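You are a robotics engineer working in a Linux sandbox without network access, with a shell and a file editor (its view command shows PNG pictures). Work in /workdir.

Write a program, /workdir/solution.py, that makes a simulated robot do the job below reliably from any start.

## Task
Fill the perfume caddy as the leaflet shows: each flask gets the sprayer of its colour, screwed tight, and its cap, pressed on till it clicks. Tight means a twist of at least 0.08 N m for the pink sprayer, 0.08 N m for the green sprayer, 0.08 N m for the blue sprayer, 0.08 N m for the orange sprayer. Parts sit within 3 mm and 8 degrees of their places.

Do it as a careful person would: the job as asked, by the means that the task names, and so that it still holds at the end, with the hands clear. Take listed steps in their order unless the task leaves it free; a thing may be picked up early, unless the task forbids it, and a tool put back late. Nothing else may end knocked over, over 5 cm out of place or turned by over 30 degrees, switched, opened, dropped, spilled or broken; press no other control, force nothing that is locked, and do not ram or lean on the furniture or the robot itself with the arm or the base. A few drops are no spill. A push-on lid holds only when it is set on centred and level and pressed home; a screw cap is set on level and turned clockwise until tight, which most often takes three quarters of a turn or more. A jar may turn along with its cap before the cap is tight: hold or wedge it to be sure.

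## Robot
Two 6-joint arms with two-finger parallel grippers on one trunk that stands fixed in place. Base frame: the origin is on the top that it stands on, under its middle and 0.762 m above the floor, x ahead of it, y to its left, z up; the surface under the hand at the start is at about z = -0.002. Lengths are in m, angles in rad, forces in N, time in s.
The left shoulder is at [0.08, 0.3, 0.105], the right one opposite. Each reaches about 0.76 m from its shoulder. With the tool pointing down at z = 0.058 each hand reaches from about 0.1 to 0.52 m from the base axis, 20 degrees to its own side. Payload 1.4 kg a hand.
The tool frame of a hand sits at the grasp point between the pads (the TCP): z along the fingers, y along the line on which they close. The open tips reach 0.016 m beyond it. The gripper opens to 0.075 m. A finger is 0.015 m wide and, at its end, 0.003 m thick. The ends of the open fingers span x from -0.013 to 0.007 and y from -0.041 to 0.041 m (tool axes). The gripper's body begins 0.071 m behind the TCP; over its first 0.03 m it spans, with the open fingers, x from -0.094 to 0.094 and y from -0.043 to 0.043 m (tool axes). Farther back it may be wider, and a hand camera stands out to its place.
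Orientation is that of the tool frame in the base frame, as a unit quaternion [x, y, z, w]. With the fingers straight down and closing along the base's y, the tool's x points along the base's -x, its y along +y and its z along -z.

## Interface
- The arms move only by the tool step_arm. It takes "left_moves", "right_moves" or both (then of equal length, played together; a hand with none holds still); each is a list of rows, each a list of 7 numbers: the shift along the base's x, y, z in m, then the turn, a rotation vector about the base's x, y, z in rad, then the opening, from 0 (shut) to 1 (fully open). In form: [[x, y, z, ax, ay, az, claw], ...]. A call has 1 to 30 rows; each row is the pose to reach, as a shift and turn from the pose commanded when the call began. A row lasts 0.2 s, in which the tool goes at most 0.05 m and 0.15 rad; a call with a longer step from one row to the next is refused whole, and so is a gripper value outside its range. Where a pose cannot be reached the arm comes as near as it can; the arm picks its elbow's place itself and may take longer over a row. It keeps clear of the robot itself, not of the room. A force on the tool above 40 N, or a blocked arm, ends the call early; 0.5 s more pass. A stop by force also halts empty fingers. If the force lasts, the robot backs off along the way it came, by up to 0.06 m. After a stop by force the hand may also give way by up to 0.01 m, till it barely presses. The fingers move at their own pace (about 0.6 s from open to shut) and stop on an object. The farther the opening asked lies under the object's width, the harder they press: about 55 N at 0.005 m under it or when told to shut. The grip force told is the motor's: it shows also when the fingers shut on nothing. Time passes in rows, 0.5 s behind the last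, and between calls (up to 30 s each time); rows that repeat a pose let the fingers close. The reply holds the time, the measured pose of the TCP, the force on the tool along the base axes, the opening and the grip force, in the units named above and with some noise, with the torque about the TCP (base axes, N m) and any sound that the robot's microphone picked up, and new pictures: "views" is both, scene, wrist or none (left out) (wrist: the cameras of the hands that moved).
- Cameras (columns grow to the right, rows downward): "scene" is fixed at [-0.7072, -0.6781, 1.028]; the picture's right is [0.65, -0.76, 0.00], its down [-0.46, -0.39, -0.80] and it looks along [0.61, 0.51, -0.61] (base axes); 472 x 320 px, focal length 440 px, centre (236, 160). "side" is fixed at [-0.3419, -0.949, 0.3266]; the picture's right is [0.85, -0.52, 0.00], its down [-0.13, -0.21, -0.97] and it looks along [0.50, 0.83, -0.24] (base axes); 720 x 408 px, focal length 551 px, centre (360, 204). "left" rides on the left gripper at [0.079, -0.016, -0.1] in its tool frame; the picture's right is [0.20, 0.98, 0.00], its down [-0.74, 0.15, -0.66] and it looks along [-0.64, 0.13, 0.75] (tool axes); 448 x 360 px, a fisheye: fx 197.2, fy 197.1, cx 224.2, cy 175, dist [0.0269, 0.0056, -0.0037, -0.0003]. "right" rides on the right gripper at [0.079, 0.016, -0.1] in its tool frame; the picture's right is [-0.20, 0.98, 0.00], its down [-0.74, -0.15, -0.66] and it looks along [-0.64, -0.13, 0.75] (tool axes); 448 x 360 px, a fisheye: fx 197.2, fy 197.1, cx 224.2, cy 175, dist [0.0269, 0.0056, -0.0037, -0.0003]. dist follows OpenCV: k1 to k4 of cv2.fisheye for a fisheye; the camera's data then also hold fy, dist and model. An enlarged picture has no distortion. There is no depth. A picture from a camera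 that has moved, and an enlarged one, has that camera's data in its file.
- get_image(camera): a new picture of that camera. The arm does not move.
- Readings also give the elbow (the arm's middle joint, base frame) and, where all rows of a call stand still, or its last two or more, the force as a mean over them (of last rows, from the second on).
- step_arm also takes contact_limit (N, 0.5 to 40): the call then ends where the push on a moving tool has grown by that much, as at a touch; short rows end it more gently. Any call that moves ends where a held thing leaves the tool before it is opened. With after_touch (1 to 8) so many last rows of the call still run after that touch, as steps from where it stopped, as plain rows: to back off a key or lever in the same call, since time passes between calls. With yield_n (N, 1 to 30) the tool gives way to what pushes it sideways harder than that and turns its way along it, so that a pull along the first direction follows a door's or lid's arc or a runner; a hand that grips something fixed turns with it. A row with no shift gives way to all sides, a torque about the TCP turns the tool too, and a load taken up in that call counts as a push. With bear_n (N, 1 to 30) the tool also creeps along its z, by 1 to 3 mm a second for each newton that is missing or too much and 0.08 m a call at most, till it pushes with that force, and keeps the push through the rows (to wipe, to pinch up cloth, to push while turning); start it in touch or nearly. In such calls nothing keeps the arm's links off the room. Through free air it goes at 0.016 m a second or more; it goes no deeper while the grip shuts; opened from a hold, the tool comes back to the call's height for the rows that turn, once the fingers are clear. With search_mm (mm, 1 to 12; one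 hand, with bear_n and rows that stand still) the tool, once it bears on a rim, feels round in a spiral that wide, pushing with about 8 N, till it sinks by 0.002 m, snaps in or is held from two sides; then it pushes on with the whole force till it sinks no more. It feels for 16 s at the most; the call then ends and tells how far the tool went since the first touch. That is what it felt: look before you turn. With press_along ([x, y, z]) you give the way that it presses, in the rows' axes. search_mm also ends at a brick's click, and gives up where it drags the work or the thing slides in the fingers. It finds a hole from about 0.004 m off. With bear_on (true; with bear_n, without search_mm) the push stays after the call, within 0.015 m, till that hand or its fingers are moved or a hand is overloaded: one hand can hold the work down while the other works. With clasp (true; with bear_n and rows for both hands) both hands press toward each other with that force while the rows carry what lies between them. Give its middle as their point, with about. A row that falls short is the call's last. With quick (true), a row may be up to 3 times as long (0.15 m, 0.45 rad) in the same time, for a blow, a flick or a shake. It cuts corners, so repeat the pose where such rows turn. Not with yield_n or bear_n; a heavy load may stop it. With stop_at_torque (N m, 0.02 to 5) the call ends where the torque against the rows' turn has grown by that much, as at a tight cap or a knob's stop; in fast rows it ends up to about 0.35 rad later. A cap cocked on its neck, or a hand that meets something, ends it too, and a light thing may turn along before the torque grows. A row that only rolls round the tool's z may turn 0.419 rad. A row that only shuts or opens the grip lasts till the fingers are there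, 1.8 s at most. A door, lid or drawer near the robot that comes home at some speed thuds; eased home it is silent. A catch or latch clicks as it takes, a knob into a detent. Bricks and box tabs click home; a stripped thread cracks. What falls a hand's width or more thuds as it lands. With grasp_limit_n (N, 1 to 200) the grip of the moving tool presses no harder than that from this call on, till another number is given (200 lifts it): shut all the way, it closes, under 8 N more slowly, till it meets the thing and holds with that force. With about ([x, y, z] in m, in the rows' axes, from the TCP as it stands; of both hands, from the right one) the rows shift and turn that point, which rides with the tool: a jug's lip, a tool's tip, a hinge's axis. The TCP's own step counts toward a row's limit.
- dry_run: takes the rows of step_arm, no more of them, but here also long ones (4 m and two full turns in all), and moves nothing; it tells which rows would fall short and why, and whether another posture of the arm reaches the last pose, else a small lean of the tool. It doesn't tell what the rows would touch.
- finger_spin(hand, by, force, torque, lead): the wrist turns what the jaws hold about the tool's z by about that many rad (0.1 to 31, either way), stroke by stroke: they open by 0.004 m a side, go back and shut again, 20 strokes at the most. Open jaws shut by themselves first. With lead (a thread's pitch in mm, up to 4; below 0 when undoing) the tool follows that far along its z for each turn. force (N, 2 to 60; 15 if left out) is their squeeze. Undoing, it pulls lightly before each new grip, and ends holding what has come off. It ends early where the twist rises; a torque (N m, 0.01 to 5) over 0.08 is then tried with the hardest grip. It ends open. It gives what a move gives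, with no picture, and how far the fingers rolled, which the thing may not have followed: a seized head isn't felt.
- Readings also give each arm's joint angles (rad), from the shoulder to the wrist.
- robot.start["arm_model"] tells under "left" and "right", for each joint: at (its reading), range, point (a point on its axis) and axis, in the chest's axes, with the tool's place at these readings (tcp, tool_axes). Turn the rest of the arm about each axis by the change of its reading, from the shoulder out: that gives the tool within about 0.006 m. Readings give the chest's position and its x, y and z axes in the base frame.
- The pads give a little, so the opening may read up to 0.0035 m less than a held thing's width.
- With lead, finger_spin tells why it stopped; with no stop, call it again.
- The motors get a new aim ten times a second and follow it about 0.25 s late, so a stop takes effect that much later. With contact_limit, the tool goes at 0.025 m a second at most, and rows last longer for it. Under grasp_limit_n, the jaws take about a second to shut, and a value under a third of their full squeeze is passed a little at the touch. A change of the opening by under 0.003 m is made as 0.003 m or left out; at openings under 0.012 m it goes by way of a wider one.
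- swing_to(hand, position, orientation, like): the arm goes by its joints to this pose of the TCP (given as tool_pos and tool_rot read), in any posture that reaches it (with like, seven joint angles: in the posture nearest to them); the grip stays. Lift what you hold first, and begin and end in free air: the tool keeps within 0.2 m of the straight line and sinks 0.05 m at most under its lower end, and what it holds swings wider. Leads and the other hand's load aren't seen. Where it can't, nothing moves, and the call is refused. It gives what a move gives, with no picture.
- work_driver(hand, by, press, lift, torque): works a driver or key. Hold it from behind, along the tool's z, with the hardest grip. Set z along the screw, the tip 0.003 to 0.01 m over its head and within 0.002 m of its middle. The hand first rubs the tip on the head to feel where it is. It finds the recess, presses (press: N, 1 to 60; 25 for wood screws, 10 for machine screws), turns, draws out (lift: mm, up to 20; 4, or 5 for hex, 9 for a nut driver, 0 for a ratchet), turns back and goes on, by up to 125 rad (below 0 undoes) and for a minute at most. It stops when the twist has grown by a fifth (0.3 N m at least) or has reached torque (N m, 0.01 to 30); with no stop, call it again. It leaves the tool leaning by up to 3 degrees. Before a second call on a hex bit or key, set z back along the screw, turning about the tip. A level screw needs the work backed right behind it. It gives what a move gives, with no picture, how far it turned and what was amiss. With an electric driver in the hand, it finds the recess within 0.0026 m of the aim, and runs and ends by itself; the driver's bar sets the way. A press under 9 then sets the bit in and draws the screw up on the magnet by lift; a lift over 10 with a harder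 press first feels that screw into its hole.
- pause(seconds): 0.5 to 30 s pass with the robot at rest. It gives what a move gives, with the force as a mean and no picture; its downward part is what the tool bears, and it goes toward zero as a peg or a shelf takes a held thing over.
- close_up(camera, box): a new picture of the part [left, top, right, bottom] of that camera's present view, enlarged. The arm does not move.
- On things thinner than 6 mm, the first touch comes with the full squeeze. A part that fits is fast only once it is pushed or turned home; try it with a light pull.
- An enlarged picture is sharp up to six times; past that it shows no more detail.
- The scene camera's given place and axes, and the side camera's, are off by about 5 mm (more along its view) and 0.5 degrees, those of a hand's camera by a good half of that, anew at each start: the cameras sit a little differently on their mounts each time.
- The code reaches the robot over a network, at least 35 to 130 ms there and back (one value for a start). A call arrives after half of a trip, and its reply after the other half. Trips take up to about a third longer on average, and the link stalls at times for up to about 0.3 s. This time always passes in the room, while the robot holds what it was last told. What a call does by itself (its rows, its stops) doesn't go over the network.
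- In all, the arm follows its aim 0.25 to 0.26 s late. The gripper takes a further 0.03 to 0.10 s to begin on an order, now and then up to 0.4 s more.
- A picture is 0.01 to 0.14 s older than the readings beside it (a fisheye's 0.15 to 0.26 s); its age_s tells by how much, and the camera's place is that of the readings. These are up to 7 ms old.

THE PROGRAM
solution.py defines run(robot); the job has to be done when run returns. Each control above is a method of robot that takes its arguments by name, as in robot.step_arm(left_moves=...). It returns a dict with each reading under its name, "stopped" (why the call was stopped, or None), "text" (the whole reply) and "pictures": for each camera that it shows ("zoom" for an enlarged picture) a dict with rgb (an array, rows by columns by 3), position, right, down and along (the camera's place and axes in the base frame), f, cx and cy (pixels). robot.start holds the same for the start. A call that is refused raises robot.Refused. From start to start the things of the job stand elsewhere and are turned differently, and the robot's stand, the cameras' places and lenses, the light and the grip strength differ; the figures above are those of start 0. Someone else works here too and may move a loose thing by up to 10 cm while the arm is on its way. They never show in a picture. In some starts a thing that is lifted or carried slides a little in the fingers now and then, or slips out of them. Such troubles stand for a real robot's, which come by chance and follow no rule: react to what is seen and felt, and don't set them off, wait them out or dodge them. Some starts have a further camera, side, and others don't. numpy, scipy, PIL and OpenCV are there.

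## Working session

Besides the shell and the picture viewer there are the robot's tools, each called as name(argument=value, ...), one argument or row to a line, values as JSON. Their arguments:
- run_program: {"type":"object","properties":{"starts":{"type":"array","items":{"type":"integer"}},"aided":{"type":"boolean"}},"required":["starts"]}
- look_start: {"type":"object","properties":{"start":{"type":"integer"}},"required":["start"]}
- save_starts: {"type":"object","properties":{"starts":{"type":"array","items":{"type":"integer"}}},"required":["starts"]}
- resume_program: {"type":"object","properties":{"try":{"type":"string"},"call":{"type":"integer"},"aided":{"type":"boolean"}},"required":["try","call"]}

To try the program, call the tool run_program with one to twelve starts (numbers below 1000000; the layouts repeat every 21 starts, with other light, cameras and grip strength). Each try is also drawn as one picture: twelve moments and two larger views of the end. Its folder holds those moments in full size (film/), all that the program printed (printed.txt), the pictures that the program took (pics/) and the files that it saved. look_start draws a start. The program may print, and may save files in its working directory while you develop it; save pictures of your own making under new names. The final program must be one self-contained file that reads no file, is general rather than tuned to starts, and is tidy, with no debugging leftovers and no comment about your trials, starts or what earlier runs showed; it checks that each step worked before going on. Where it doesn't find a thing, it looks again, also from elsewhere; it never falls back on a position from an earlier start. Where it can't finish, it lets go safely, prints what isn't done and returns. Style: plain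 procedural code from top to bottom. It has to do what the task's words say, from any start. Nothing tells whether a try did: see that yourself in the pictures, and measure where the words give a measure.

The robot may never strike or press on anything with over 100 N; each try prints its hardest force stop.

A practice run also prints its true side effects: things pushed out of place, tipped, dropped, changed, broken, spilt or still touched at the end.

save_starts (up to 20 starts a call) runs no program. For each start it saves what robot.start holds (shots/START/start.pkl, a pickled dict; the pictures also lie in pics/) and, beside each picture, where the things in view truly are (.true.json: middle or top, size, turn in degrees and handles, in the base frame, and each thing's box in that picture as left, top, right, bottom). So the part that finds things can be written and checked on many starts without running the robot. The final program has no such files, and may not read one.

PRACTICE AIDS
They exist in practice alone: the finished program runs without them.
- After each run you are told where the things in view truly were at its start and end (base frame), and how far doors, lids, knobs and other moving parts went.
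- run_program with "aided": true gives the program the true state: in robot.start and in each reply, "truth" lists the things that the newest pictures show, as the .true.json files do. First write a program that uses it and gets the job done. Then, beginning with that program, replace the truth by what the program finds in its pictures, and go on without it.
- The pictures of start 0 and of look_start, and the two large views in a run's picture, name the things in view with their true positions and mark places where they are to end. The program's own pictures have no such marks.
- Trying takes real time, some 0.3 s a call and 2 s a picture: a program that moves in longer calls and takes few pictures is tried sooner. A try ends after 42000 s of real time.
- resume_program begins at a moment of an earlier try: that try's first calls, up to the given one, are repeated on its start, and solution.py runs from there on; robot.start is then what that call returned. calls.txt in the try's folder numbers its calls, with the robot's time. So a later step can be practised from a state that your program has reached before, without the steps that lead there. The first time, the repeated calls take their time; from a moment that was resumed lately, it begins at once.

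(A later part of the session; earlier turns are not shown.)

```bash
cd /workdir && cat src/09_grips.py; cat src/12_job.py
```

```text
# ---------------------------------------------------------------- choosing grips

HOPELESS, BLOCKED, TIGHT, DETOUR = -100.0, -65.0, -52.0, -14.0
FINGER_GAP, BOARD_DRAW = 5 * MM, 0.03
PITCHES = np.arange(-80, 81, 5) * DEG


def make_hold(lowest, best, highest, width, cost=0, swivel=0.0, lean=1.1):
    """A stretch of a part's axis to hold it by, and its width there (mm). The closing pads may swivel the part."""
    return Record(heights=(lowest * MM, highest * MM), best=best * MM, width=width * MM, cost=cost, swivel=swivel,
                  lean=lean, opening=(width + 18 * swivel) * MM + 2 * FINGER_GAP)


HOLDS = dict(flask=[make_hold(4, 10, 19, 28), make_hold(-28, -8, 4, 28, 4)],
             sprayer=[make_hold(-3, 0, 5, 21.8), make_hold(15, 17, 20, 13, 4), make_hold(-51, -25, -17, 3.2, 4),
                      make_hold(-46, -25, -20, 3.2, 8, 0.7)],
             cap=[make_hold(-2, 3, 11, 25.1), make_hold(-10, -5, -2, 25.1, 4)],
             funnel=[make_hold(12, 13.5, 15.5, 6.1), make_hold(-12, -10.5, -9, 32, 3)],
             dropper=[make_hold(0, 2.5, 4, 17), make_hold(14, 18, 23, 13.2, 4), make_hold(-24, -14, -12, 7.2, 6),
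                      make_hold(-22, -16, -14, 7.2, 10, 0.7)])
FIRM_HOLD = make_hold(-1, 0, 1, 21.8, lean=0.55)
# Height of a part's origin over the caddy when it is in place, and how far it goes in (mm).
SEATED = dict(flask=12, sprayer=50.5, cap=67.2, funnel=18, dropper=5.3)
ENTRY = dict(flask=22, sprayer=49.5, cap=14, funnel=7, dropper=21.2)
# Ways to rest on the board: the tilt of the part's axis, and how far off it the part may be let go (degrees).
RESTS = dict(flask=[(0, 8), (90, 20), (-90, 20)], sprayer=[(90, 25), (-90, 25)], cap=[(0, 20), (90, 25), (-90, 25)],
             funnel=[(0, 45)], dropper=[(90, 30), (-90, 30)])


def tipping(part, pitch):
    """For each way to rest: how far the held part has to be tipped for the hand to clear the board, and the cost."""
    tilts, allowed = np.transpose(RESTS[part.kind]) * DEG
    lean = wrap(np.add.outer(pitch, tilts))
    tips = np.clip(lean, -42 * DEG, 24 * DEG) - lean
    return tips, 10 * (tips / allowed) ** 2


def bearer(world, part):
    """What the part goes into or onto."""
    kind = dict(sprayer="flask", cap="sprayer").get(part.kind)
    return next((each for each in world.parts if (each.kind, each.colour) == (kind, part.colour)), world.caddy)


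def seat(world, part):
    """Where the leaflet wants the part."""
    x, y = (POCKETS[part.colour], 0) if part.colour else BOSS if part.kind == "funnel" else HOLE
    if getattr(bearer(world, part), "seated", False):
        x, y, _ = to_local(world.caddy.pose, bearer(world, part).pose[:3, 3]) / MM
    return world.caddy.pose @ frame(np.array([x, y, SEATED[part.kind]]) * MM)


def spun(part, poses, spin):
    """The poses turned about the part's axis, as far as its shape allows."""
    return poses @ frame(rotation=turn(Z, spin - wrap(spin, np.pi / 2) * (part.kind == "flask")))


def gripping(poses, height, depth, lean, skew):
    """Tool poses that close along y of the part's poses, with the fingertips `depth` past its axis."""
    across = poses[..., :3, 1]
    ahead = unit(np.cross(across, Z))
    axes = np.stack([ahead, across, np.cross(ahead, across)], -1) @ turn(X, skew) @ turn(Y, lean) @ DOWN
    point = poses[..., :3, 3] + poses[..., :3, 2] * np.expand_dims(height, -1)
    return frame(point, axes) @ frame(np.multiply.outer(depth - 16 * MM, Z) - MM * X)


def pitch_in_hand(tools, poses):
    return np.arctan2(dot(tools[..., :3, 0], poses[..., :3, 2]), -dot(tools[..., :3, 2], poses[..., :3, 2]))


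def stroke_worth(world, arm, part, tools, ways, opening):
    """How easily the open hand gets to the tool poses from the ends of the ways, shuts there and comes back."""
    q = inverse(arm.base, shifted(tools, 2 * MM * Z + ways * np.r_[np.linspace(0, 1, 9) ** 1.3, 0][:, None, None]))
    spare = joint_room(arm, q).min(0)
    rooms = np.zeros(q.shape[:2]) + np.where((spare > 0.06) & (tools[:, 2, 2] < -0.3), 20, -40 + 10 * spare)
    others = others_than(world, part) + [parking_room(arm.other)]
    for k, width in enumerate([opening] * 9 + [max(opening - 2 * FINGER_GAP, 0)]):
        hopeful = rooms.min(0) > -4
        rooms[k, hopeful] = clearance(world, arm, q[k, hopeful], hand_balls(arm, width), others) / MM
    room = rooms.min(0)
    return (np.interp(room, (-80, -4, -3.9, 0, 2, 7), (-200, -55, -30, -8, -3, 0)) + 0.15 * np.minimum(rooms[8] - 16, 0)
            - 3 * ramp(spare, 0.3, 0.05) - 3 * np.arccos(np.clip(-tools[:, 2, 2], -1, 1)) ** 2)


def seating(world, arm, part, grips, width):
    """For each pose of the part in the hand: the worth of the best way to seat it, and its spin."""
    spins = np.arange(0, 360, 90 if part.kind == "flask" else 10 if len(grips) > 1 else 3) * DEG
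    tools = spun(part, seat(world, part), spins) @ invert(grips)[:, None]
    worth = stroke_worth(world, arm, part, tools.reshape(-1, 4, 4), (ENTRY[part.kind] + 12) * MM * Z, width + 2 * FINGER_GAP)
    worth = worth.reshape(len(grips), -1)
    return worth.max(1), spins[worth.argmax(1)]


def seating_by_pitch(world, arm, part, hold):
    worth, _ = seating(world, arm, part, invert(gripping(np.eye(4), hold.best, 6 * MM, PITCHES, 0)), hold.width)
    return ndimage.minimum_filter1d(worth, 3) / 4 + 3 * worth / 4 + HOPELESS * (hold.best < -12 * MM)


def in_a_hole(part):
    return part.kind == "sprayer" and part.pose[2, 2] > 0.9


def stuck_beside_hole(world, part):
    """For a sprayer that stands on a stand but off its hole, the direction from the hole to it; else zero."""
    offsets = (part.pose[:3, 3] - to_world(world.board.pose, np.multiply(STANDS[:4], MM))) * (1, 1, 0)
    return in_a_hole(part) * unit(offsets[(norm(offsets) > 3 * MM) & (norm(offsets) < 17 * MM)].sum(0))


def best_pick(world, arm, part, hold, count):
    """The best way for the arm to take the part by this hold."""
    onward, others, load = seating_by_pitch(world, arm, part, hold), others_than(world, part), part_balls(part, np.eye(4))
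    wider = Record(pose=np.eye(4), solids=[piece for piece in part.solids if np.ptp(piece.corners[:, 1]) > hold.width + 2 * MM])
    pads = hand_balls(arm, hold.width)
    pads, loose = pads[norm(pads[:, :3]) < 0.06], not in_a_hole(part)

    def stroke(height, depth, spin, lean, skew, slant, length, swivel):
        point = frame(part.pose[:3, 3] + np.multiply.outer(height, part.pose[:3, 2]))
        poses = point @ frame(rotation=turn(Z, swivel)) @ invert(point) @ spun(part, part.pose, spin)
        ways = -gripping(poses, 0, 0, slant, skew)[..., :3, 2] * length[..., None]
        return poses, gripping(poses, height, depth, lean, skew), ways

    def worth(*values):
        (poses, tools, ways), (height, depth, _, _, skew, slant, length, swivel) = stroke(*values), values
        pitch, slope = pitch_in_hand(tools, poses), np.abs(tools[:, 2, 1])
        total = np.maximum(np.interp(pitch, PITCHES, onward, HOPELESS, HOPELESS), DETOUR - tipping(part, pitch)[1].min(1))
        total -= (hold.cost + 2 * ((height - hold.best) / np.ptp(hold.heights)) ** 2 + 0.5 * (6 - depth / MM) + 14 * np.abs(skew)
                  + 4 * slant ** 2 + 30 * (0.075 - length) + 4 * swivel ** 2 + 12 * slope ** 2 - HOPELESS * (slope > 0.65))
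        for failed in part.failed_picks:
            total -= 10 * (failed.arm is arm) * ramp(norm(difference(tools, failed.tool) * np.repeat([10, 1], 3)), 0.6, 0.2)
        good = total > HOPELESS
        total[good] += stroke_worth(world, arm, part, tools[good], ways[good], hold.opening)
        good = total > max(total.max() - 25, HOPELESS)
        if good.any():
            room = room_for(world, load, shifted(poses[good], ways[good] * np.linspace(0, 1, 9)[:, None, None]), others) / MM
            total[good] += 2 * loose * np.minimum(room.min(0) - room_now, 0) + 0.2 * np.minimum(room[-1] - 14, 0)
            if wider.solids:
                gaps = distance(wider, to_world(invert(poses[good]) @ tools[good], pads[:, :3])) - pads[:, 3]
                total[good] += 2 * np.minimum(gaps.min(1) / MM - 2, 0)
        return np.where(good, total, total - 25)

    room_now = room_for(world, load, part.pose, others) / MM
    values, total = search(worth, hold.heights, (3.5 * MM, 6 * MM), (-3.5, 3.5), (-hold.lean, hold.lean),
                           np.multiply((-0.45, 0.45), loose and part.kind != "flask"), np.multiply((-0.9, 0.9), loose),
                           (0.035 if loose else 0.055, 0.075), (-hold.swivel, hold.swivel), count=count)
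    held, pose, way = stroke(*values)
    return Record(part=part, arm=arm, hold=hold, height=values[0], tool=pose, held=held, way=way, worth=total, values=values)


def choose_pick(world, part):
    """The best way to take the part. Lesser holds and a longer search are tried only where they could win."""
    best = Record(worth=HOPELESS)
    for count, enough in ((1500, -3), (9000, DETOUR - 7)):
        for hold in [FIRM_HOLD] if stuck_beside_hole(world, part).any() else HOLDS[part.kind]:
            for arm in world.arms:
                if best.worth < enough - hold.cost and norm(part.pose[:3, 3] - arm.base[:3, 3]) < 0.66:
                    best = max(best, best_pick(world, arm, part, hold, count), key=lambda pick: pick.worth)
    return best


def grazed(world, pick):
    """The loose parts that the hand, or the part as it comes up, would all but touch."""
    tools = shifted(pick.tool, pick.way * np.linspace(0, 1, 12)[:, None])
    hand, load = hand_balls(pick.arm, pick.hold.opening), part_balls(pick.part, invert(pick.tool) @ pick.held)

    def rooms(other, balls):
        return (distance(other, to_world(tools, balls[:, :3])) - balls[:, 3]).min(1)

    return [other for other in world.parts if other is not pick.part and other.pose is not None and not other.seated
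            and (rooms(other, hand).min() < 3 * MM or rooms(other, load).min() < min(3 * MM, rooms(other, load)[0] - MM))]


def choose_handhold(world):
    """The best way to hold the board by one of its middle stands."""
    stands = world.board.pose @ frame(np.multiply(STANDS[2:4], MM)[:, None, None], turn(Z, np.arange(4) * np.pi / 2)[:, None])
    leans = np.linspace(-0.6, 0.6, 7)
    tools = gripping(stands, -8 * MM, 6 * MM, leans, 0 * leans).reshape(-1, 4, 4)
    options = [Record(arm=arm, tool=pose, worth=worth) for arm in world.arms
               for pose, worth in zip(tools, sum(stroke_worth(world, arm, None, shifted(tools, start), way, 0.048) for start, way in (
                   (0 * Z, 0.03 * Z), (0.02 * Z, -BOARD_DRAW * world.board.pose[:3, 1]))))]
    return max(options, key=lambda option: option.worth)


def choose_stopover(world, arm):
    """A free place on the board for the held part, turned so that it can be taken to its seat from there."""
    part, hold = arm.held, HOLDS[arm.held.kind][0]
    tips, costs = tipping(part, pitch_in_hand(np.eye(4), arm.grip))
    rest = np.argmin(costs + 3 * (np.arange(len(costs)) > 0))
    tilt, first = RESTS[part.kind][rest][0] * DEG, heading(arm.grip[1, :3]) - np.pi / 2
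    shadow, others = part_balls(part, frame(rotation=turn(Y, tilt))) * (1, 1, 0, 0) + (0, 0, 20 * MM, 0), others_than(world, part)

    def place(x, y, yaw):
        return world.board.pose @ frame(np.stack([x, y, 0 * x + BOARD_TOP * MM], -1), turn(Z, yaw))

    def resting(x, y, yaw, tip=0):
        posture = turn(Y, tilt + tip)
        return place(x, y, yaw) @ frame(-(part.corners @ posture[2]).min() * Z, posture)

    def released(x, y, yaw, roll):
        return spun(part, resting(x, y, yaw, tips[rest]), roll - first)

    def worth(x, y, yaw, roll, spin, lean):
        poses = resting(x, y, yaw)
        tools = gripping(spun(part, poses, spin - wrap(spin, np.pi) * (tilt != 0)), hold.best, 6 * MM, lean, 0 * lean)
        total = np.interp(pitch_in_hand(tools, poses), PITCHES, onward, HOPELESS, HOPELESS)
        for user, uses, width in ((taker, tools, hold.width), (arm, released(x, y, yaw, roll) @ invert(arm.grip), arm.width)):
            good = total > -35
            total[~good] += HOPELESS
            total[good] += stroke_worth(world, user, part, uses[good], 0.04 * Z, width + 2 * FINGER_GAP)
        if good.any():
            total[good] += room_for(world, shadow, place(x, y, yaw)[good], others) / MM - 20
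        return total

    options = []
    for taker in world.arms:
        onward = seating_by_pitch(world, taker, part, hold)
        options.append(search(worth, (-0.46, 0.28), (-0.06, 0.07), (-3.5, 3.5), (-0.45, 0.45), (-1.57, 4.71), (-0.9, 0.9),
                              count=9000))
    values, total = max(options, key=lambda option: option[1])
    return Record(released=released(*values[:4]), resting=resting(*values[:3]), worth=total)


# ---------------------------------------------------------------- the job

MOST_TRIES, MOST_SECONDS = 7, 6000


def finished(part):
    return part.seated and (part.fast or part.kind not in ("sprayer", "cap"))


def next_part(world):
    """The first part in the leaflet's order that isn't done and can be worked on."""
    for part in world.parts:
        base = bearer(world, part)
        if not finished(part) and part.tries < MOST_TRIES and (base is world.caddy or finished(base)):
            return part
    return None


def recover(world):
    """Gets both hands empty and out of tight places."""
    for arm in world.arms:
        if arm.opening < MM and not (arm.held and holds_on(arm)):
            let_go(arm)
        withdraw(arm)
    for arm in world.arms:
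        if arm.held:
            put_down(world, arm)


def work_on(world, part):
    part.tries += 1
    recover(world)
    check_rig(world)
    bring(world, part)
    if part.kind == "sprayer" and not part.fast:
        screw(world, part)
    if part.kind == "cap" and not part.fast:
        press(world, part)


def look_over(world):
    """Looks whether the topmost parts are still in their places, and under those that aren't."""
    for part in world.parts[::-1]:
        if part.seated and not any(other.seated and bearer(world, other) is part for other in world.parts):
            part.seated = inspect(world, part) and in_place(world, part)


def attempt(world, step, *arguments):
    """Runs a step and tells whether it went without a setback."""
    try:
        step(world, *arguments)
    except (Setback, ValueError, world.arms[0].robot.Refused) as setback:
        print(f"Setback: {setback}.")
        world.in_doubt = True
        return False
    return True


def make_world(robot):
    left, right = arms = [make_arm(robot, name) for name in ("left", "right")]
    left.other, right.other = right, left
    board, caddy = rig = [make_body("board", board_solids()), make_body("caddy", caddy_solids())]
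    parts = [make_part(kind, colour) for kind in ("flask", "sprayer", "cap") for colour in COLOURS]
    return Record(arms=arms, rig=rig, board=board, caddy=caddy, shunned=make_body("shunned", shunned_solids()),
                  parts=parts + [make_part("funnel"), make_part("dropper")], in_doubt=False, room_made=False)


def stand_back(world, arm):
    """Lowers what the hand still holds onto whatever is under it, lets go and moves clear."""
    if arm.held:
        arm.way_out = tool(arm)
        straight(arm, rested(world, arm.held, arm.held.pose) @ invert(arm.grip), 0.15, contact_limit=8)
        let_go(arm)
    park(world, arm)


def fill_caddy(world):
    for _ in range(3):
        while next_part(world) and max(arm.time for arm in world.arms) < MOST_SECONDS:
            attempt(world, work_on, next_part(world))
        if attempt(world, recover) and attempt(world, look_over) and not next_part(world):
            break
    for arm in world.arms:
        attempt(world, stand_back, arm)


def run(robot):
    world = make_world(robot)
    if any(attempt(world, survey, nearer) for nearer in (0, 0.015, 0.03)):
        fill_caddy(world)
    undone = [part.name for part in world.parts if not finished(part)]
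    print("Not done: " + ", ".join(undone) if undone else "The caddy is filled.")
```

```bash
cd /workdir && cat src/10_looking.py
```

```text
# ---------------------------------------------------------------- moving and looking

# Tool poses high over the table for the first survey: x, y, z (m), look and lean (degrees).
SURVEY = dict(
    right=[(0.27, -0.30, 0.15, 0, 0), (0.22, -0.41, 0.15, -5, 0), (0.28, -0.46, 0.17, -60, -10),
           (0.36, -0.42, 0.15, -115, 20), (0.39, -0.44, 0.16, -10, -8), (0.37, -0.42, 0.15, 75, 10),
           (0.22, -0.43, 0.15, 65, 20), (0.30, -0.29, 0.15, 95, 25), (0.30, -0.13, 0.14, 135, 5),
           (0.26, -0.03, 0.17, 60, -10), (0.265, -0.04, 0.14, -35, 18), (0.24, -0.16, 0.17, 0, -8),
           (0.29, -0.20, 0.14, -80, -15), (0.28, -0.27, 0.13, 30, 8)],
    left=[(0.27, 0.30, 0.15, 0, 0), (0.21, 0.28, 0.15, 40, 0), (0.33, 0.28, 0.15, 100, 20),
          (0.34, 0.32, 0.17, -15, -8), (0.32, 0.30, 0.15, -95, 25), (0.22, 0.24, 0.15, -70, 0),
          (0.30, 0.12, 0.14, -135, 5), (0.27, -0.04, 0.16, -90, -15), (0.26, -0.07, 0.17, -45, -22),
          (0.26, 0.04, 0.135, 30, 18), (0.28, 0.14, 0.14, 65, -15), (0.24, 0.16, 0.15, -5, 0)])
RIG_FOUND, ALIKE, STILL_THERE = 0.4, 0.33, 0.22
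BOARD_CREEP, SLIDING = np.array([MM, MM, 0, 0, 0, 0.1 * DEG]), np.array([0.01, 0.01, 1e-5, 1e-5, 1e-5, 0.03])


class Setback(Exception):
    """A step that didn't work out, and may be tried anew."""


def survey_joints(arm, nearer=0.0):
    rows = np.array(SURVEY[arm.name])
    return inverse(arm.base, tool_pose(rows[:, :3] - nearer * X, rows[:, 3] * DEG, rows[:, 4] * DEG))


def straight(arm, pose, pace=0.4, **options):
    return follow(arm, inverse(arm.base, line(aim(arm), pose)), pace, **options)


def set_opening(arm, opening, **options):
    send(arm, [arm.command], opening, **options)


def go(world, arm, goal):
    """Moves to these joint angles by a clear way."""
    path = plan_path(world, arm, goal)
    if path is None:
        raise Setback(f"no clear way for the {arm.name} arm")
    for q in path:
        stopped = follow(arm, q, 0.7 if arm.held else 1.0)
        if stopped:
            raise Setback(f"the {arm.name} arm stopped on its way: {stopped}")


def park(world, arm):
    if span(joints(arm) - parking_joints(arm)) > 0.03:
        go(world, arm, parking_joints(arm))


def scenery(world, *parts):
    """Everything but the given parts that may hide something from a camera."""
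    return others_than(world, *parts) + [body for arm in world.arms for body in hand_bodies(tool(arm), arm.width)]


def survey(world, nearer):
    """Looks over the table with both hands, calibrates the arms and finds the things."""
    stops = []
    for arm in world.arms:
        set_calibration(arm, CALIBRATION_MEAN)
        straight(arm, tool_pose([0.25, 0.3 * arm.side, 0.15]), 1.0)
    for arm in world.arms[::-1]:
        for q in survey_joints(arm, nearer):
            follow(arm, q)
            stops.append(make_stop(arm, overview(arm)))
        follow(arm, parking_joints(arm))
    matches, wide = match_stops(stops), [stop.views[0] for stop in stops]
    align_stops(stops, matches)
    world.origin = world.board.pose = world.caddy.pose = world.shunned.pose = find_rig(wide)
    fit = align_to_rig(stops, world.rig, (8 * MM, 5 * MM, 3 * MM), matches)
    if fit.support < RIG_FOUND:
        raise Setback("the caddy and its board are nowhere to be seen")
    adopt(fit)
    world.chest, world.in_doubt = find_chest(wide, world.rig), False
    for arm in world.arms:
        learn_light(arm, wide, world.origin)
        arm.doubt[BASE, BASE] += np.diag(BOARD_CREEP ** 2)
    space, views = paint_space(wide, world), [view for stop in stops for view in stop.views]
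    for part in world.parts:
        part.guesses = [fit.pose for fit in sightings(world, part, views, space) if fit.likeness > ALIKE - 0.08]
        part.pose = part.guesses.pop(0) if part.guesses else None
    note_clutter(world, space)


def resting_view(arm):
    """The wide picture, once the arm has come to rest."""
    send(arm, [arm.command])
    return wide_view(arm)


def overview(arm):
    return [resting_view(arm), zoom_view(arm, [100, 8, 230, 160]), zoom_view(arm, [218, 8, 348, 160])]


def take_bearings(world, arm, views):
    """Trims the arm's calibration on the rig for this posture, and notes parts that have gone."""
    stop = make_stop(arm, views)
    align_to_rig([stop], world.rig, (4 * MM, 2.5 * MM), others=scenery(world, *world.rig))
    arm.slack = stop.slack
    carry_along(arm)
    eye = stop.pose[:3, 3]
    for part in world.parts:
        if part.pose is not None and norm(part.pose[:3, 3] - eye) < 0.35:
            points = to_world(part.pose, (part.core.corners + part.core.middle) / 2)
            if in_picture(views[0], points).all() and not hidden(points, eye, scenery(world, part), 2 * MM).any():
                bare = look_up(painted(views[0], "ground"), project(views[0], points)).mean() > 0.8
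                part.missed = part.missed + 1 if bare else 0
    return views


def look(world, arm, points):
    """An enlarged picture of the points."""
    return take_bearings(world, arm, [view for view in (resting_view(arm), view_of(arm, points)) if view])[-1]


def viewpoint(world, arm, points, blocking, unlike=(), steep=0.65, nearest=0.16):
    """Joint angles from which the arm's camera sees the points, along none of the `unlike` lines."""
    middle, here, balls, others = points.mean(0), joints(arm), riding_balls(arm), others_than(world, arm.held)

    def aimed(facing, lean, skew, apart, up, aside):
        target = arm.mount[:3, 3] + unit(np.stack([up, aside, 1 + 0 * up], -1)) * apart[..., None]
        return frame(middle, turn(Z, facing) @ turn(X, skew) @ turn(Y, lean) @ DOWN) @ frame(-target)

    def worth(*values):
        poses = aimed(*values)
        q, eyes = inverse(arm.base, poses), (poses @ arm.mount)[:, :3, 3]
        lowest = (poses @ frame([(0, 0, 0.016), (-0.095, 0, -0.048)])[:, None])[..., 2, 3].min(0) - world.board.pose[2, 3]
        total = (HOPELESS - 20 * values[3] - 3 * span(q - here) - 6 * np.abs(unit(eyes - middle)[:, 2] - steep)
                 - 10 * ramp(lowest, 0.052, 0.02))
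        for sight in unlike:
            total -= 12 * np.maximum(np.abs(unit(eyes - middle) @ unit(sight)) - 0.5, 0)
        good = joint_room(arm, q) > 0.08
        total[good] += np.minimum(clearance(world, arm, q[good], balls, others, arm.other) / MM - 17, 0) - HOPELESS
        total[good] -= 14 * np.mean([hidden(eyes[good], point, blocking, 2 * MM) for point in points], 0)
        return total

    values, _ = search(worth, (-3.1, 3.1), (-1.1, 0.7), (-0.6, 0.6), (nearest, 0.34), (-0.45, -0.05), (-0.3, 0.3))
    q = inverse(arm.base, aimed(*values))
    if clearance(world, arm, q[None], balls, others, arm.other)[0] < 8 * MM:
        raise Setback(f"no place for the {arm.name} arm to look from")
    return q


def move_rig(world, change, with_board):
    """Notes that the caddy has moved, alone or with the board, and with them what they bear."""
    on_board = [part for part in world.parts if part.pose is not None and all(part is not arm.held for arm in world.arms)
                and ground_under(world, part.pose[:3, 3]) > world.origin[2, 3] + (TABLE_TOP + 1) * MM]
    for body in [*world.rig, *on_board] if with_board else [world.caddy] + [part for part in on_board if part.seated]:
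        body.pose = change @ body.pose


def check_rig(world, tolerance=2.5 * MM):
    """When in doubt, looks whether the caddy or the board has moved."""
    if not world.in_doubt:
        return
    arm, views, world.in_doubt = nearest_arm(world, world.caddy.pose[:3, 3]), [], False
    park(world, arm.other)
    set_calibration(arm, arm.belief)
    corners = to_world(world.caddy.pose, world.caddy.solids[0].corners)
    for _ in range(3):
        sights = [view.pose[:3, 3] - corners.mean(0) for view in views[::3]]
        go(world, arm, viewpoint(world, arm, corners, [], sights, 0.8, 0.25))
        views += overview(arm)

    def support(body, spread=SLIDING, reaches=(3 * MM,)):
        return refine(body, views, spread, reaches, others_than(world, *world.rig))

    fits = [placed(world.caddy, shifted(pose, (world.origin - pose)[2, 3] * Z)) for pose in (world.caddy.pose, *find_bar(views[::3]))]
    pose = max(fits, key=lambda fit: support(fit, reaches=(*FAR_REACHES, 3 * MM))).pose
    if norm(to_world(pose, world.caddy.solids[0].corners) - corners).mean() < tolerance:
        return
    both = make_body("rig", world.board.solids + world.caddy.solids, pose)
    support(both, reaches=(5 * MM, 3 * MM))
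    together = support(placed(world.board, both.pose), SLIDING / 100) > support(placed(world.board, world.board.pose), SLIDING / 100)
    move_rig(world, (both.pose if together else pose) @ invert(world.caddy.pose), together)


def confirm(world, body, views, spread):
    """Trims the pose of a body that was seen before, if it is still there."""
    if 0 < refine(body, views, np.multiply(spread, MM), (3 * MM, 2 * MM), scenery(world, body)) < STILL_THERE:
        body.seated = False
        raise Setback(f"the {body.name} is no longer where it was")


def spine(part):
    """A few points along the part's axis."""
    return to_world(part.pose, np.outer(np.linspace(part.corners[:, 2].min(), part.corners[:, 2].max(), 7)[1:-1], Z))


def surroundings(part, margin):
    return (to_world(part.pose, part.corners)[::3, None] + box(*[(-margin, margin)] * 3)).reshape(-1, 3)


def nearest_arm(world, point):
    return min(world.arms, key=lambda arm: norm(arm.base[:3, 3] - point))


def find_mouth(cap, views, others):
    """Turns a cap end over end if the views speak for its bore being at the other end."""
    poses, evidence = [cap.pose, cap.pose @ frame(0.4 * MM * Z, turn(Y, np.pi))], []
    for pose in poses:
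        bore = make_body("bore", cap.solids[1:], pose)
        facing = [view for view in views if unit(pose[:3, 3] - view.pose[:3, 3]) @ pose[:3, 2] > 0.4]
        support = refine(bore, facing, np.repeat([0.4 * MM, 0.03], 3), (2 * MM,), others)
        evidence.append(support - 0.3 if support else 0)
    cap.pose = poses[np.argmax(evidence)]
    return evidence


def inspect(world, part):
    """Looks from two sides or more at where the part is thought to be, and tells whether it is there."""
    arm, others, part.views = nearest_arm(world, part.pose[:3, 3]), others_than(world, part), []
    park(world, arm.other)

    def look_from_elsewhere(unlike):
        go(world, arm, viewpoint(world, arm, spine(part), others, unlike))
        part.views.append(look(world, arm, surroundings(part, 14 * MM)))

    look_from_elsewhere([])
    for _ in range(2):
        look_from_elsewhere([view.pose[:3, 3] - part.pose[:3, 3] for view in part.views])
        _, poses = likely_poses(world, part, part.views, to_world(part.pose, part.core.middle))
        fit = fit_part(part, [part.pose] + poses, part.views, others)
        moved, part.pose, part.likeness, part.missed = norm(spine(fit) - spine(part)).max(), fit.pose, fit.likeness, 0
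        if fit.likeness < ALIKE - 0.1 or fit.likeness > ALIKE + 0.1 and moved < 8 * MM:
            break
    if part.kind == "cap" and part.likeness > ALIKE:
        if abs(part.pose[2, 2]) < 0.7:
            look_from_elsewhere([Z, np.cross(Z, part.pose[:3, 2])])
            refine(part, part.views, np.repeat([2 * MM, 0.1], 3), others=others)
        find_mouth(part, part.views, others)
    return part.likeness > ALIKE


def try_guesses(world, part, guesses):
    """Inspects the guessed poses in turn till the part is found."""
    for part.pose in guesses:
        try:
            if inspect(world, part):
                return True
        except Setback as setback:
            print(setback)
    part.pose = None
    return False


def guesses_from(world, part, stops):
    space = paint_space([views[0] for views in stops], world)
    return [fit.pose for fit in sightings(world, part, sum(stops, []), space) if fit.likeness > ALIKE - 0.08]


def locate(world, part):
    """Finds the part: where it was thought to be, else around there, else anywhere on the table."""
    stops, guesses, part.guesses = [], part.guesses, []
    if part.pose is not None:
        around = part.pose[:3, 3] * (1, 1, 0) + box((-0.06, 0, 0.06), (-0.06, 0, 0.06), (world.board.pose[2, 3] - 0.015,))
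        if try_guesses(world, part, [part.pose] + guesses):
            return
        arm = nearest_arm(world, around[4])
        for _ in range(4):
            sights = [views[0].pose[:3, 3] - around[4] for views in stops]
            go(world, arm, viewpoint(world, arm, around, others_than(world), sights, 0.8, 0.27))
            stops.append(take_bearings(world, arm, [resting_view(arm), view_of(arm, 2 * around - around[4])]))
        if try_guesses(world, part, guesses_from(world, part, stops)[:2]):
            return
    for arm in world.arms:
        park(world, arm.other)
        places = survey_joints(arm)
        for q in places[clearance(world, arm, places, riding_balls(arm), others_than(world), arm.other) > 0.012]:
            go(world, arm, q)
            stops.append(take_bearings(world, arm, overview(arm)))
    if not try_guesses(world, part, guesses_from(world, part, stops)):
        raise Setback(f"the {part.name} is nowhere to be seen")
```

```bash
cd /workdir && cat src/11_handling.py
```

```text
# ---------------------------------------------------------------- handling the parts

SQUEEZE, SCREWING_SQUEEZE, HARDEST_SQUEEZE, HARDEST_PRESS, HARDEST_PULL = 25, 32, 200, 34, 22
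THREAD_PITCH, SCREWED_DOWN, TIGHT_TWIST = 2.4 * MM, 6 * MM, 0.16


def home_in(arm, goal, tolerance=0.8 * MM):
    """Takes out what the joints' friction has left of the way to the goal."""
    for _ in range(3):
        miss = difference(goal, tool(arm))
        if norm(miss[:3] * (1, 1, 0.5)) > tolerance:
            send(arm, [nudged(arm.command, 0.7 * np.clip(miss, -3 * MM, 3 * MM))])
    arm.lag = np.clip(inverse(arm.given_base, arm.command) - as_read(arm, inverse(arm.base, goal)), -DEG, DEG)


def centred(grip, height):
    """A pose in the hand as pads that close at this height of its axis leave it: midway between them."""
    axis, point = grip[:3, 2], to_world(grip, height * Z)
    swing = turn(unit(np.cross(Y, axis)), np.arcsin(axis[1]))
    return frame(point * (1, 0, 1), swing @ grip[:3, :3]) @ frame(-height * Z)


def holds_on(arm):
    return max(arm.hold_width - 4.5 * MM, 0.8 * MM) < arm.width < arm.hold_width + 2.5 * MM


def work_loose(world, arm, goal):
    """Twists a stuck sprayer to and fro, easing it up and outward, till it comes free."""
    part, start, outward = arm.held, arm.held.pose, stuck_beside_hole(world, arm.held)
    hand = invert(start) @ goal

    def twisted(stroke, angles):
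        return inverse(arm.base, shifted(start, outward * min(stroke / 2, 6) * MM) @ frame(rotation=turn(Z, angles)) @ hand)

    angles = np.arange(-8, 9) * 0.1
    q = twisted(0, angles)
    free = (clearance(world, arm, q, hand_balls(arm, 0.032), others_than(world, part)) > 0) & (joint_room(arm, q) > 0.05)
    stretches = ndimage.label(free | (angles == 0))[0]
    angles = np.sort(sorted(angles[stretches == stretches[8]], key=abs)[:9])
    world.in_doubt = True
    for stroke in range(40):
        q = twisted(stroke, angles[::(-1) ** stroke])
        set_opening(arm, arm.hold_width + 2 * FINGER_GAP)
        straight(arm, forward(arm.base, q[0]))
        home_in(arm, forward(arm.base, q[0]))
        send(arm, [arm.command] * 2, 0, grasp_limit_n=HARDEST_SQUEEZE)
        arm.grip = invert(hand)
        if follow(arm, [pressing(arm, each, 4 * Z + 3 * outward, start[:3, 3]) for each in q], 0.7) or not holds_on(arm):
            break
        if norm(part.pose[:3, 3] - start[:3, 3]) > 18 * MM and part.pose[2, 3] > start[2, 3] + 8 * MM:
            return
    let_go(arm)
    part.pose = start
    raise Setback(f"the {part.name} is stuck")


def take(world, pick):
    """Grips a part and lifts it. Returns the arm that holds it."""
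    part, arm, grip = pick.part, pick.arm, invert(pick.tool) @ pick.part.pose
    part.failed_picks.append(pick)
    park(world, arm.other)
    set_opening(arm, pick.hold.opening)
    go(world, arm, inverse(arm.base, shifted(pick.tool, pick.way)))
    confirm(world, part, [look(world, arm, surroundings(part, 5 * MM))], (1, 1, 0.3, 3, 3, 8))
    goal = part.pose @ invert(grip)
    arm.way_out, arm.hold_width = shifted(goal, pick.way), pick.hold.width
    if straight(arm, shifted(goal, pick.way * 0.3), 0.3) or straight(arm, shifted(goal, 1.5 * MM * Z), 0.2):
        raise Setback(f"the hand met something on its way to the {part.name}")
    if norm(difference(tool(arm), goal)[:3]) > 6.5 * MM:
        raise Setback(f"the hand didn't get to the {part.name}")
    home_in(arm, shifted(goal, 0.7 * MM * Z))
    send(arm, [arm.command] * 3, 0, grasp_limit_n=SQUEEZE)
    if not holds_on(arm):
        raise Setback(f"the fingers didn't close on the {part.name} as planned")
    arm.held, arm.grip, part.seated, part.fast = part, centred(invert(tool(arm)) @ part.pose, pick.height), False, False
    if pick.hold is FIRM_HOLD:
        work_loose(world, arm, goal)
    if withdraw(arm) or not holds_on(arm):
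        raise Setback(f"the {part.name} didn't come up with the hand")
    part.failed_picks = []
    return arm


def withdraw(arm):
    """Leaves a tight place by the way that the hand came."""
    way_out, arm.way_out = arm.way_out, None
    return way_out is not None and straight(arm, way_out, 0.3)


def let_go(arm):
    set_opening(arm, max(arm.hold_width, arm.width) + 2 * FINGER_GAP)
    arm.held = None
    withdraw(arm)


def check_grip(world, arm, around, witness=False):
    """Measures how the held part sits in the hand. The other hand's camera helps if told to, or if the part has slid."""
    part, expected = arm.held, arm.grip
    points = np.vstack([surroundings(part, 8 * MM), around])
    spread, reaches = np.repeat([1.5 * MM, 0.05], 3), (5 * MM, 3 * MM, 2 * MM)

    def sits_as_expected():
        part.pose = tool(arm) @ expected
        refine(part, part.views, spread, reaches, scenery(world, part))
        moved = norm(spine(part) - spine(placed(part, tool(arm) @ expected))).max()
        return moved < 2.5 * MM and likeness(part, part.views, scenery(world, part)) > ALIKE + 0.05

    part.views = [look(world, arm, points)]
    if witness or not sits_as_expected():
        watched = to_world(part.pose, np.outer(part.corners[:, 2].min() + np.array([-0.02, 0, 0.015, 0.03]), Z))
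        sight = part.views[0].pose[:3, 3] - watched[1]
        if norm(watched[1] - arm.other.base[:3, 3]) < 0.7:
            go(world, arm.other, viewpoint(world, arm.other, watched, scenery(world, part, bearer(world, part)), [sight], 0.35))
            part.views.append(look(world, arm.other, np.vstack([surroundings(part, 14 * MM), around])))
        if not sits_as_expected():
            slides = frame(grid([-6, 0, 6], [0], [-6, 0, 6, 12]).reshape(-1, 1, 3) * MM, turn(Y, np.arange(-30, 31, 10) * DEG))
            poses = (tool(arm) @ frame(10 * MM * Z) @ slides @ frame(-10 * MM * Z) @ expected).reshape(-1, 4, 4)
            part.pose = fit_part(part, [part.pose, *poses], part.views, scenery(world, part)).pose
    arm.grip = invert(tool(arm)) @ part.pose


def put_down(world, arm):
    """Lays the held part where it is easier to take."""
    part = arm.held
    park(world, arm.other)
    stopover = choose_stopover(world, arm)
    goal = stopover.released @ invert(arm.grip)
    go(world, arm, inverse(arm.base, shifted(goal, 0.04 * Z)))
    check_grip(world, arm, [stopover.resting[:3, 3]])
    arm.way_out = tool(arm)
    goal = rested(world, part, goal @ arm.grip) @ invert(arm.grip)
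    straight(arm, shifted(goal, 0.01 * Z), 0.3)
    straight(arm, goal, 0.15)
    let_go(arm)
    part.pose = stopover.resting


def lower(arm, goal, heights):
    """Lowers the hand through the heights over the goal. Where it is held up, it tries again a little to the side."""
    drift, count = np.zeros(3), np.arange(10)
    for height in heights:
        for aside in turn(Z, 2.4 * count)[:, 0] * np.sqrt(count)[:, None] * 0.8 * MM:
            if aside.any():
                straight(arm, shifted(goal, (difference(tool(arm), goal)[2] + 3 * MM) * Z + aside - drift), 0.15)
            if straight(arm, shifted(goal, height * Z + aside - drift), 0.15):
                return False
            miss = difference(tool(arm), goal)[:3]
            if miss[2] < max(height + 3 * MM, 2 * MM):
                break
        else:
            return False
        drift = np.clip(drift + 0.3 * (miss - aside) * (1, 1, 0), -MM, MM)
    return True


def set_in(world, arm):
    """Brings the held part to its seat and lets go of it there, unless it sits badly in the hand."""
    part, base, entry = arm.held, bearer(world, arm.held), ENTRY[arm.held.kind] * MM
    for tried in range(4):
        (worth,), (spin,) = seating(world, arm, part, arm.grip[None], arm.hold_width)
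        if worth < DETOUR - 4:
            break
        park(world, arm.other)
        target = spun(part, seat(world, part), spin)
        go(world, arm, inverse(arm.base, shifted(target, (entry + 14 * MM) * Z) @ invert(arm.grip)))
        check_grip(world, arm, surroundings(placed(part, target), 6 * MM), part.kind == "sprayer" or tried > 0)
        if part.pose[2, 2] < np.cos(5 * DEG):
            continue
        confirm(world, base, part.views, (0.5, 0.5, 0.01, 0.01, 0.01, 2) if base is not world.caddy else [0.01] * 6)
        spin = heading(to_local(frame(rotation=seat(world, part)[:3, :3]), part.pose[:3, 0]))
        goal = spun(part, seat(world, part), spin) @ invert(arm.grip)
        arm.way_out = shifted(goal, (entry + 14 * MM) * Z)
        straight(arm, shifted(goal, (entry + 7 * MM) * Z), 0.15)
        home_in(arm, shifted(goal, (entry + 6 * MM) * Z))
        arm.clicked = False
        if lower(arm, goal, [*np.arange(entry - 6 * MM, 3 * MM, -9 * MM), -2 * MM]):
            arm.way_out, part.fast = shifted(goal, 0.03 * Z), arm.clicked and part.kind == "cap"
            let_go(arm)
            return True
        if withdraw(arm) or not holds_on(arm):
            raise Setback(f"the {part.name} left the hand over its seat")
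    return False


def in_place(world, part):
    miss = to_local(seat(world, part), part.pose[:3, 3])
    low, high = (-8 * MM, 5 * MM) if part.kind == "sprayer" else (-3 * MM, 2 * MM)
    return norm(miss[:2]) < 2.4 * MM and low < miss[2] < high and part.pose[2, 2] > np.cos(6 * DEG)


def make_room(world):
    """Draws the board a little away from the chest, by one of its stands."""
    hold, way, force, drawn = choose_handhold(world), -world.board.pose[:3, 1], 3.0, 0.0
    arm, world.room_made = hold.arm, True
    if hold.worth < -30:
        raise Setback("no way to hold the board")
    park(world, arm.other)
    set_opening(arm, 0.042)
    go(world, arm, inverse(arm.base, shifted(hold.tool, 0.03 * Z)))
    look(world, arm, hold.tool[:3, 3] + box(*[(-0.04, 0.04)] * 3))
    arm.way_out, arm.hold_width, world.in_doubt = tool(arm), 0.028, True
    if straight(arm, hold.tool, 0.2) or send(arm, [arm.command] * 3, 0, grasp_limit_n=HARDEST_SQUEEZE) or not holds_on(arm):
        raise Setback("the fingers didn't close on the stand")
    while drawn < BOARD_DRAW - 3 * MM and force < HARDEST_PULL:
        goal = shifted(hold.tool, (drawn + 3 * MM) * way)
        if follow(arm, pressing(arm, inverse(arm.base, goal), force * way, goal[:3, 3]), 0.1):
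            break
        before, drawn = drawn, difference(tool(arm), hold.tool)[:3] @ way
        force += drawn < before + 1.5 * MM
    move_rig(world, frame(drawn * way), True)
    straight(arm, shifted(hold.tool, drawn * way), 0.2)
    arm.way_out = shifted(hold.tool, drawn * way + 0.03 * Z)
    let_go(arm)
    check_rig(world, 0)


def clear_the_way(world, part, pick):
    """Moves the board or a neighbour if it hems the part in. Tells whether it did."""
    behind_stands = to_local(world.board.pose, spine(part))[:, 1].max() > 0.09 and distance(world.chest, spine(part)).min() < 0.07
    if behind_stands and not world.room_made and (pick.worth < TIGHT or len(part.failed_picks) > 1 and not in_a_hole(part)):
        make_room(world)
        return True
    for other in grazed(world, pick) if pick.worth > HOPELESS else []:
        locate(world, other)
        instead = choose_pick(world, other)
        if instead.worth > TIGHT and not grazed(world, instead):
            put_down(world, take(world, instead))
            return True
    return False


def bring(world, part):
    """Takes the part to its seat, by way of the board where it has to be gripped anew."""
    for _ in range(6):
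        locate(world, part)
        part.seated = in_place(world, part)
        if part.seated:
            return
        for other in world.parts:
            if other.missed > 1 and other.pose is not None:
                locate(world, other)
        pick = choose_pick(world, part)
        if clear_the_way(world, part, pick):
            continue
        if pick.worth < BLOCKED:
            raise Setback(f"no way to take the {part.name}")
        arm = take(world, pick)
        check_rig(world)
        if not set_in(world, arm):
            put_down(world, arm)
    raise Setback(f"the {part.name} didn't get into its place")


def twist(arm):
    """The torque in N m with which the wrist turns clockwise, beyond its own friction."""
    return (inverse(arm.given_base, arm.command) - arm.q - 2 * JOINT_LAG)[5] * JOINT_STIFFNESS[5]


def turn_collar(arm, top, facings):
    """One clockwise stroke through the facings, bearing down a little. Tells whether it ended tight."""
    follow(arm, inverse(arm.base, tool_pose(top - 3 * MM * Z, facings[:-6])), 1.1, stop_at_torque=TIGHT_TWIST)
    for facing in np.maximum(heading(-tool(arm)[:3, 0]) - np.arange(1, 5) * 8 * DEG, facings[-1] - 0.04):
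        follow(arm, inverse(arm.base, tool_pose(top - 2 * MM * Z, facing)))
        if min(twist(arm), arm.torque[2]) > TIGHT_TWIST:
            return True
    return False


def screw(world, sprayer):
    """Turns the sprayer clockwise by its collar, stroke by stroke, till it is tight."""
    arm, others = nearest_arm(world, sprayer.pose[:3, 3]), others_than(world, sprayer)
    arm.hold_width, facings = HOLDS["sprayer"][0].width, np.arange(170, -170, -5) * DEG
    top, lowest = sprayer.pose[:3, 3] + 12 * MM * Z, seat(world, sprayer)[2, 3] - SCREWED_DOWN + 12 * MM
    q = inverse(arm.base, tool_pose(top, facings))
    free = (clearance(world, arm, q, hand_balls(arm, 0.031), others) > 4 * MM) & (joint_room(arm, q) > 0.12)
    stretches = ndimage.label(free)[0]
    facings = facings[free & (stretches == np.bincount(stretches, free).argmax())]
    if len(facings) < 12:
        raise Setback(f"no room to turn the {sprayer.name}")
    park(world, arm.other)
    set_opening(arm, arm.hold_width + 2 * FINGER_GAP)
    go(world, arm, inverse(arm.base, tool_pose(top + 0.035 * Z, facings[0])))
    confirm(world, sprayer, [look(world, arm, surroundings(sprayer, 5 * MM))], (1, 1, 0.3, 5, 5, 1))
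    top, tight_strokes = np.r_[sprayer.pose[:2, 3], top[2]], 0
    for _ in range(int(24 / np.ptp(facings)) + 2):
        straight(arm, tool_pose(top, facings[0]), 0.3)
        arm.way_out = shifted(tool(arm), 0.035 * Z)
        send(arm, [arm.command] * 2, 0, grasp_limit_n=SCREWING_SQUEEZE)
        if not holds_on(arm):
            raise Setback(f"the fingers didn't close on the {sprayer.name}'s collar")
        tight_strokes = tight_strokes + 1 if turn_collar(arm, top, facings) else 0
        facing = heading(-tool(arm)[:3, 0])
        top[2] = max(top[2] - THREAD_PITCH * (facings[0] - facing) / (2 * np.pi), lowest)
        set_opening(arm, arm.hold_width + 2 * FINGER_GAP)
        arm.way_out = shifted(tool(arm), 0.035 * Z)
        if tight_strokes == 2:
            break
        follow(arm, inverse(arm.base, tool_pose(top, facings[facings > facing - 0.05][::-1])), 1.1)
        arm.way_out = shifted(tool(arm), 0.035 * Z)
    withdraw(arm)
    locate(world, sprayer)
    if tight_strokes < 2 or to_local(seat(world, sprayer), sprayer.pose[:3, 3])[2] > 1.2 * MM - SCREWED_DOWN:
        raise Setback(f"the {sprayer.name} isn't screwed down tight")
    sprayer.fast = True


def press(world, cap):
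    """Presses on the cap with shut fingertips, harder and harder, till it clicks."""
    arm, top = nearest_arm(world, cap.pose[:3, 3]), to_world(cap.pose, 14 * MM * Z)
    tools = tool_pose(top, np.arange(-180, 180, 10) * DEG) @ frame(np.array([-2, 0, -16]) * MM)
    worth = stroke_worth(world, arm, cap, tools, 0.02 * Z, 0) - 3 * span(inverse(arm.base, tools) - joints(arm))
    goal = tools[worth.argmax()]
    park(world, arm.other)
    set_opening(arm, 3 * MM)
    go(world, arm, inverse(arm.base, shifted(goal, 0.02 * Z)))
    confirm(world, cap, [look(world, arm, surroundings(cap, 0.02))], (0.5, 0.5, 0.2, 1, 1, 1))
    arm.way_out, arm.clicked = tool(arm), False
    straight(arm, shifted(goal, 5 * MM * Z), 0.2)
    home_in(arm, shifted(goal, 4 * MM * Z))
    for force in np.linspace(6, HARDEST_PRESS, 8):
        if follow(arm, pressing(arm, inverse(arm.base, goal), -force * Z, top), 0.2) or arm.clicked:
            break
    follow(arm, inverse(arm.base, goal), 0.5)
    withdraw(arm)
    cap.fast = arm.clicked
    if not cap.fast:
        raise Setback(f"the {cap.name} didn't click")
```

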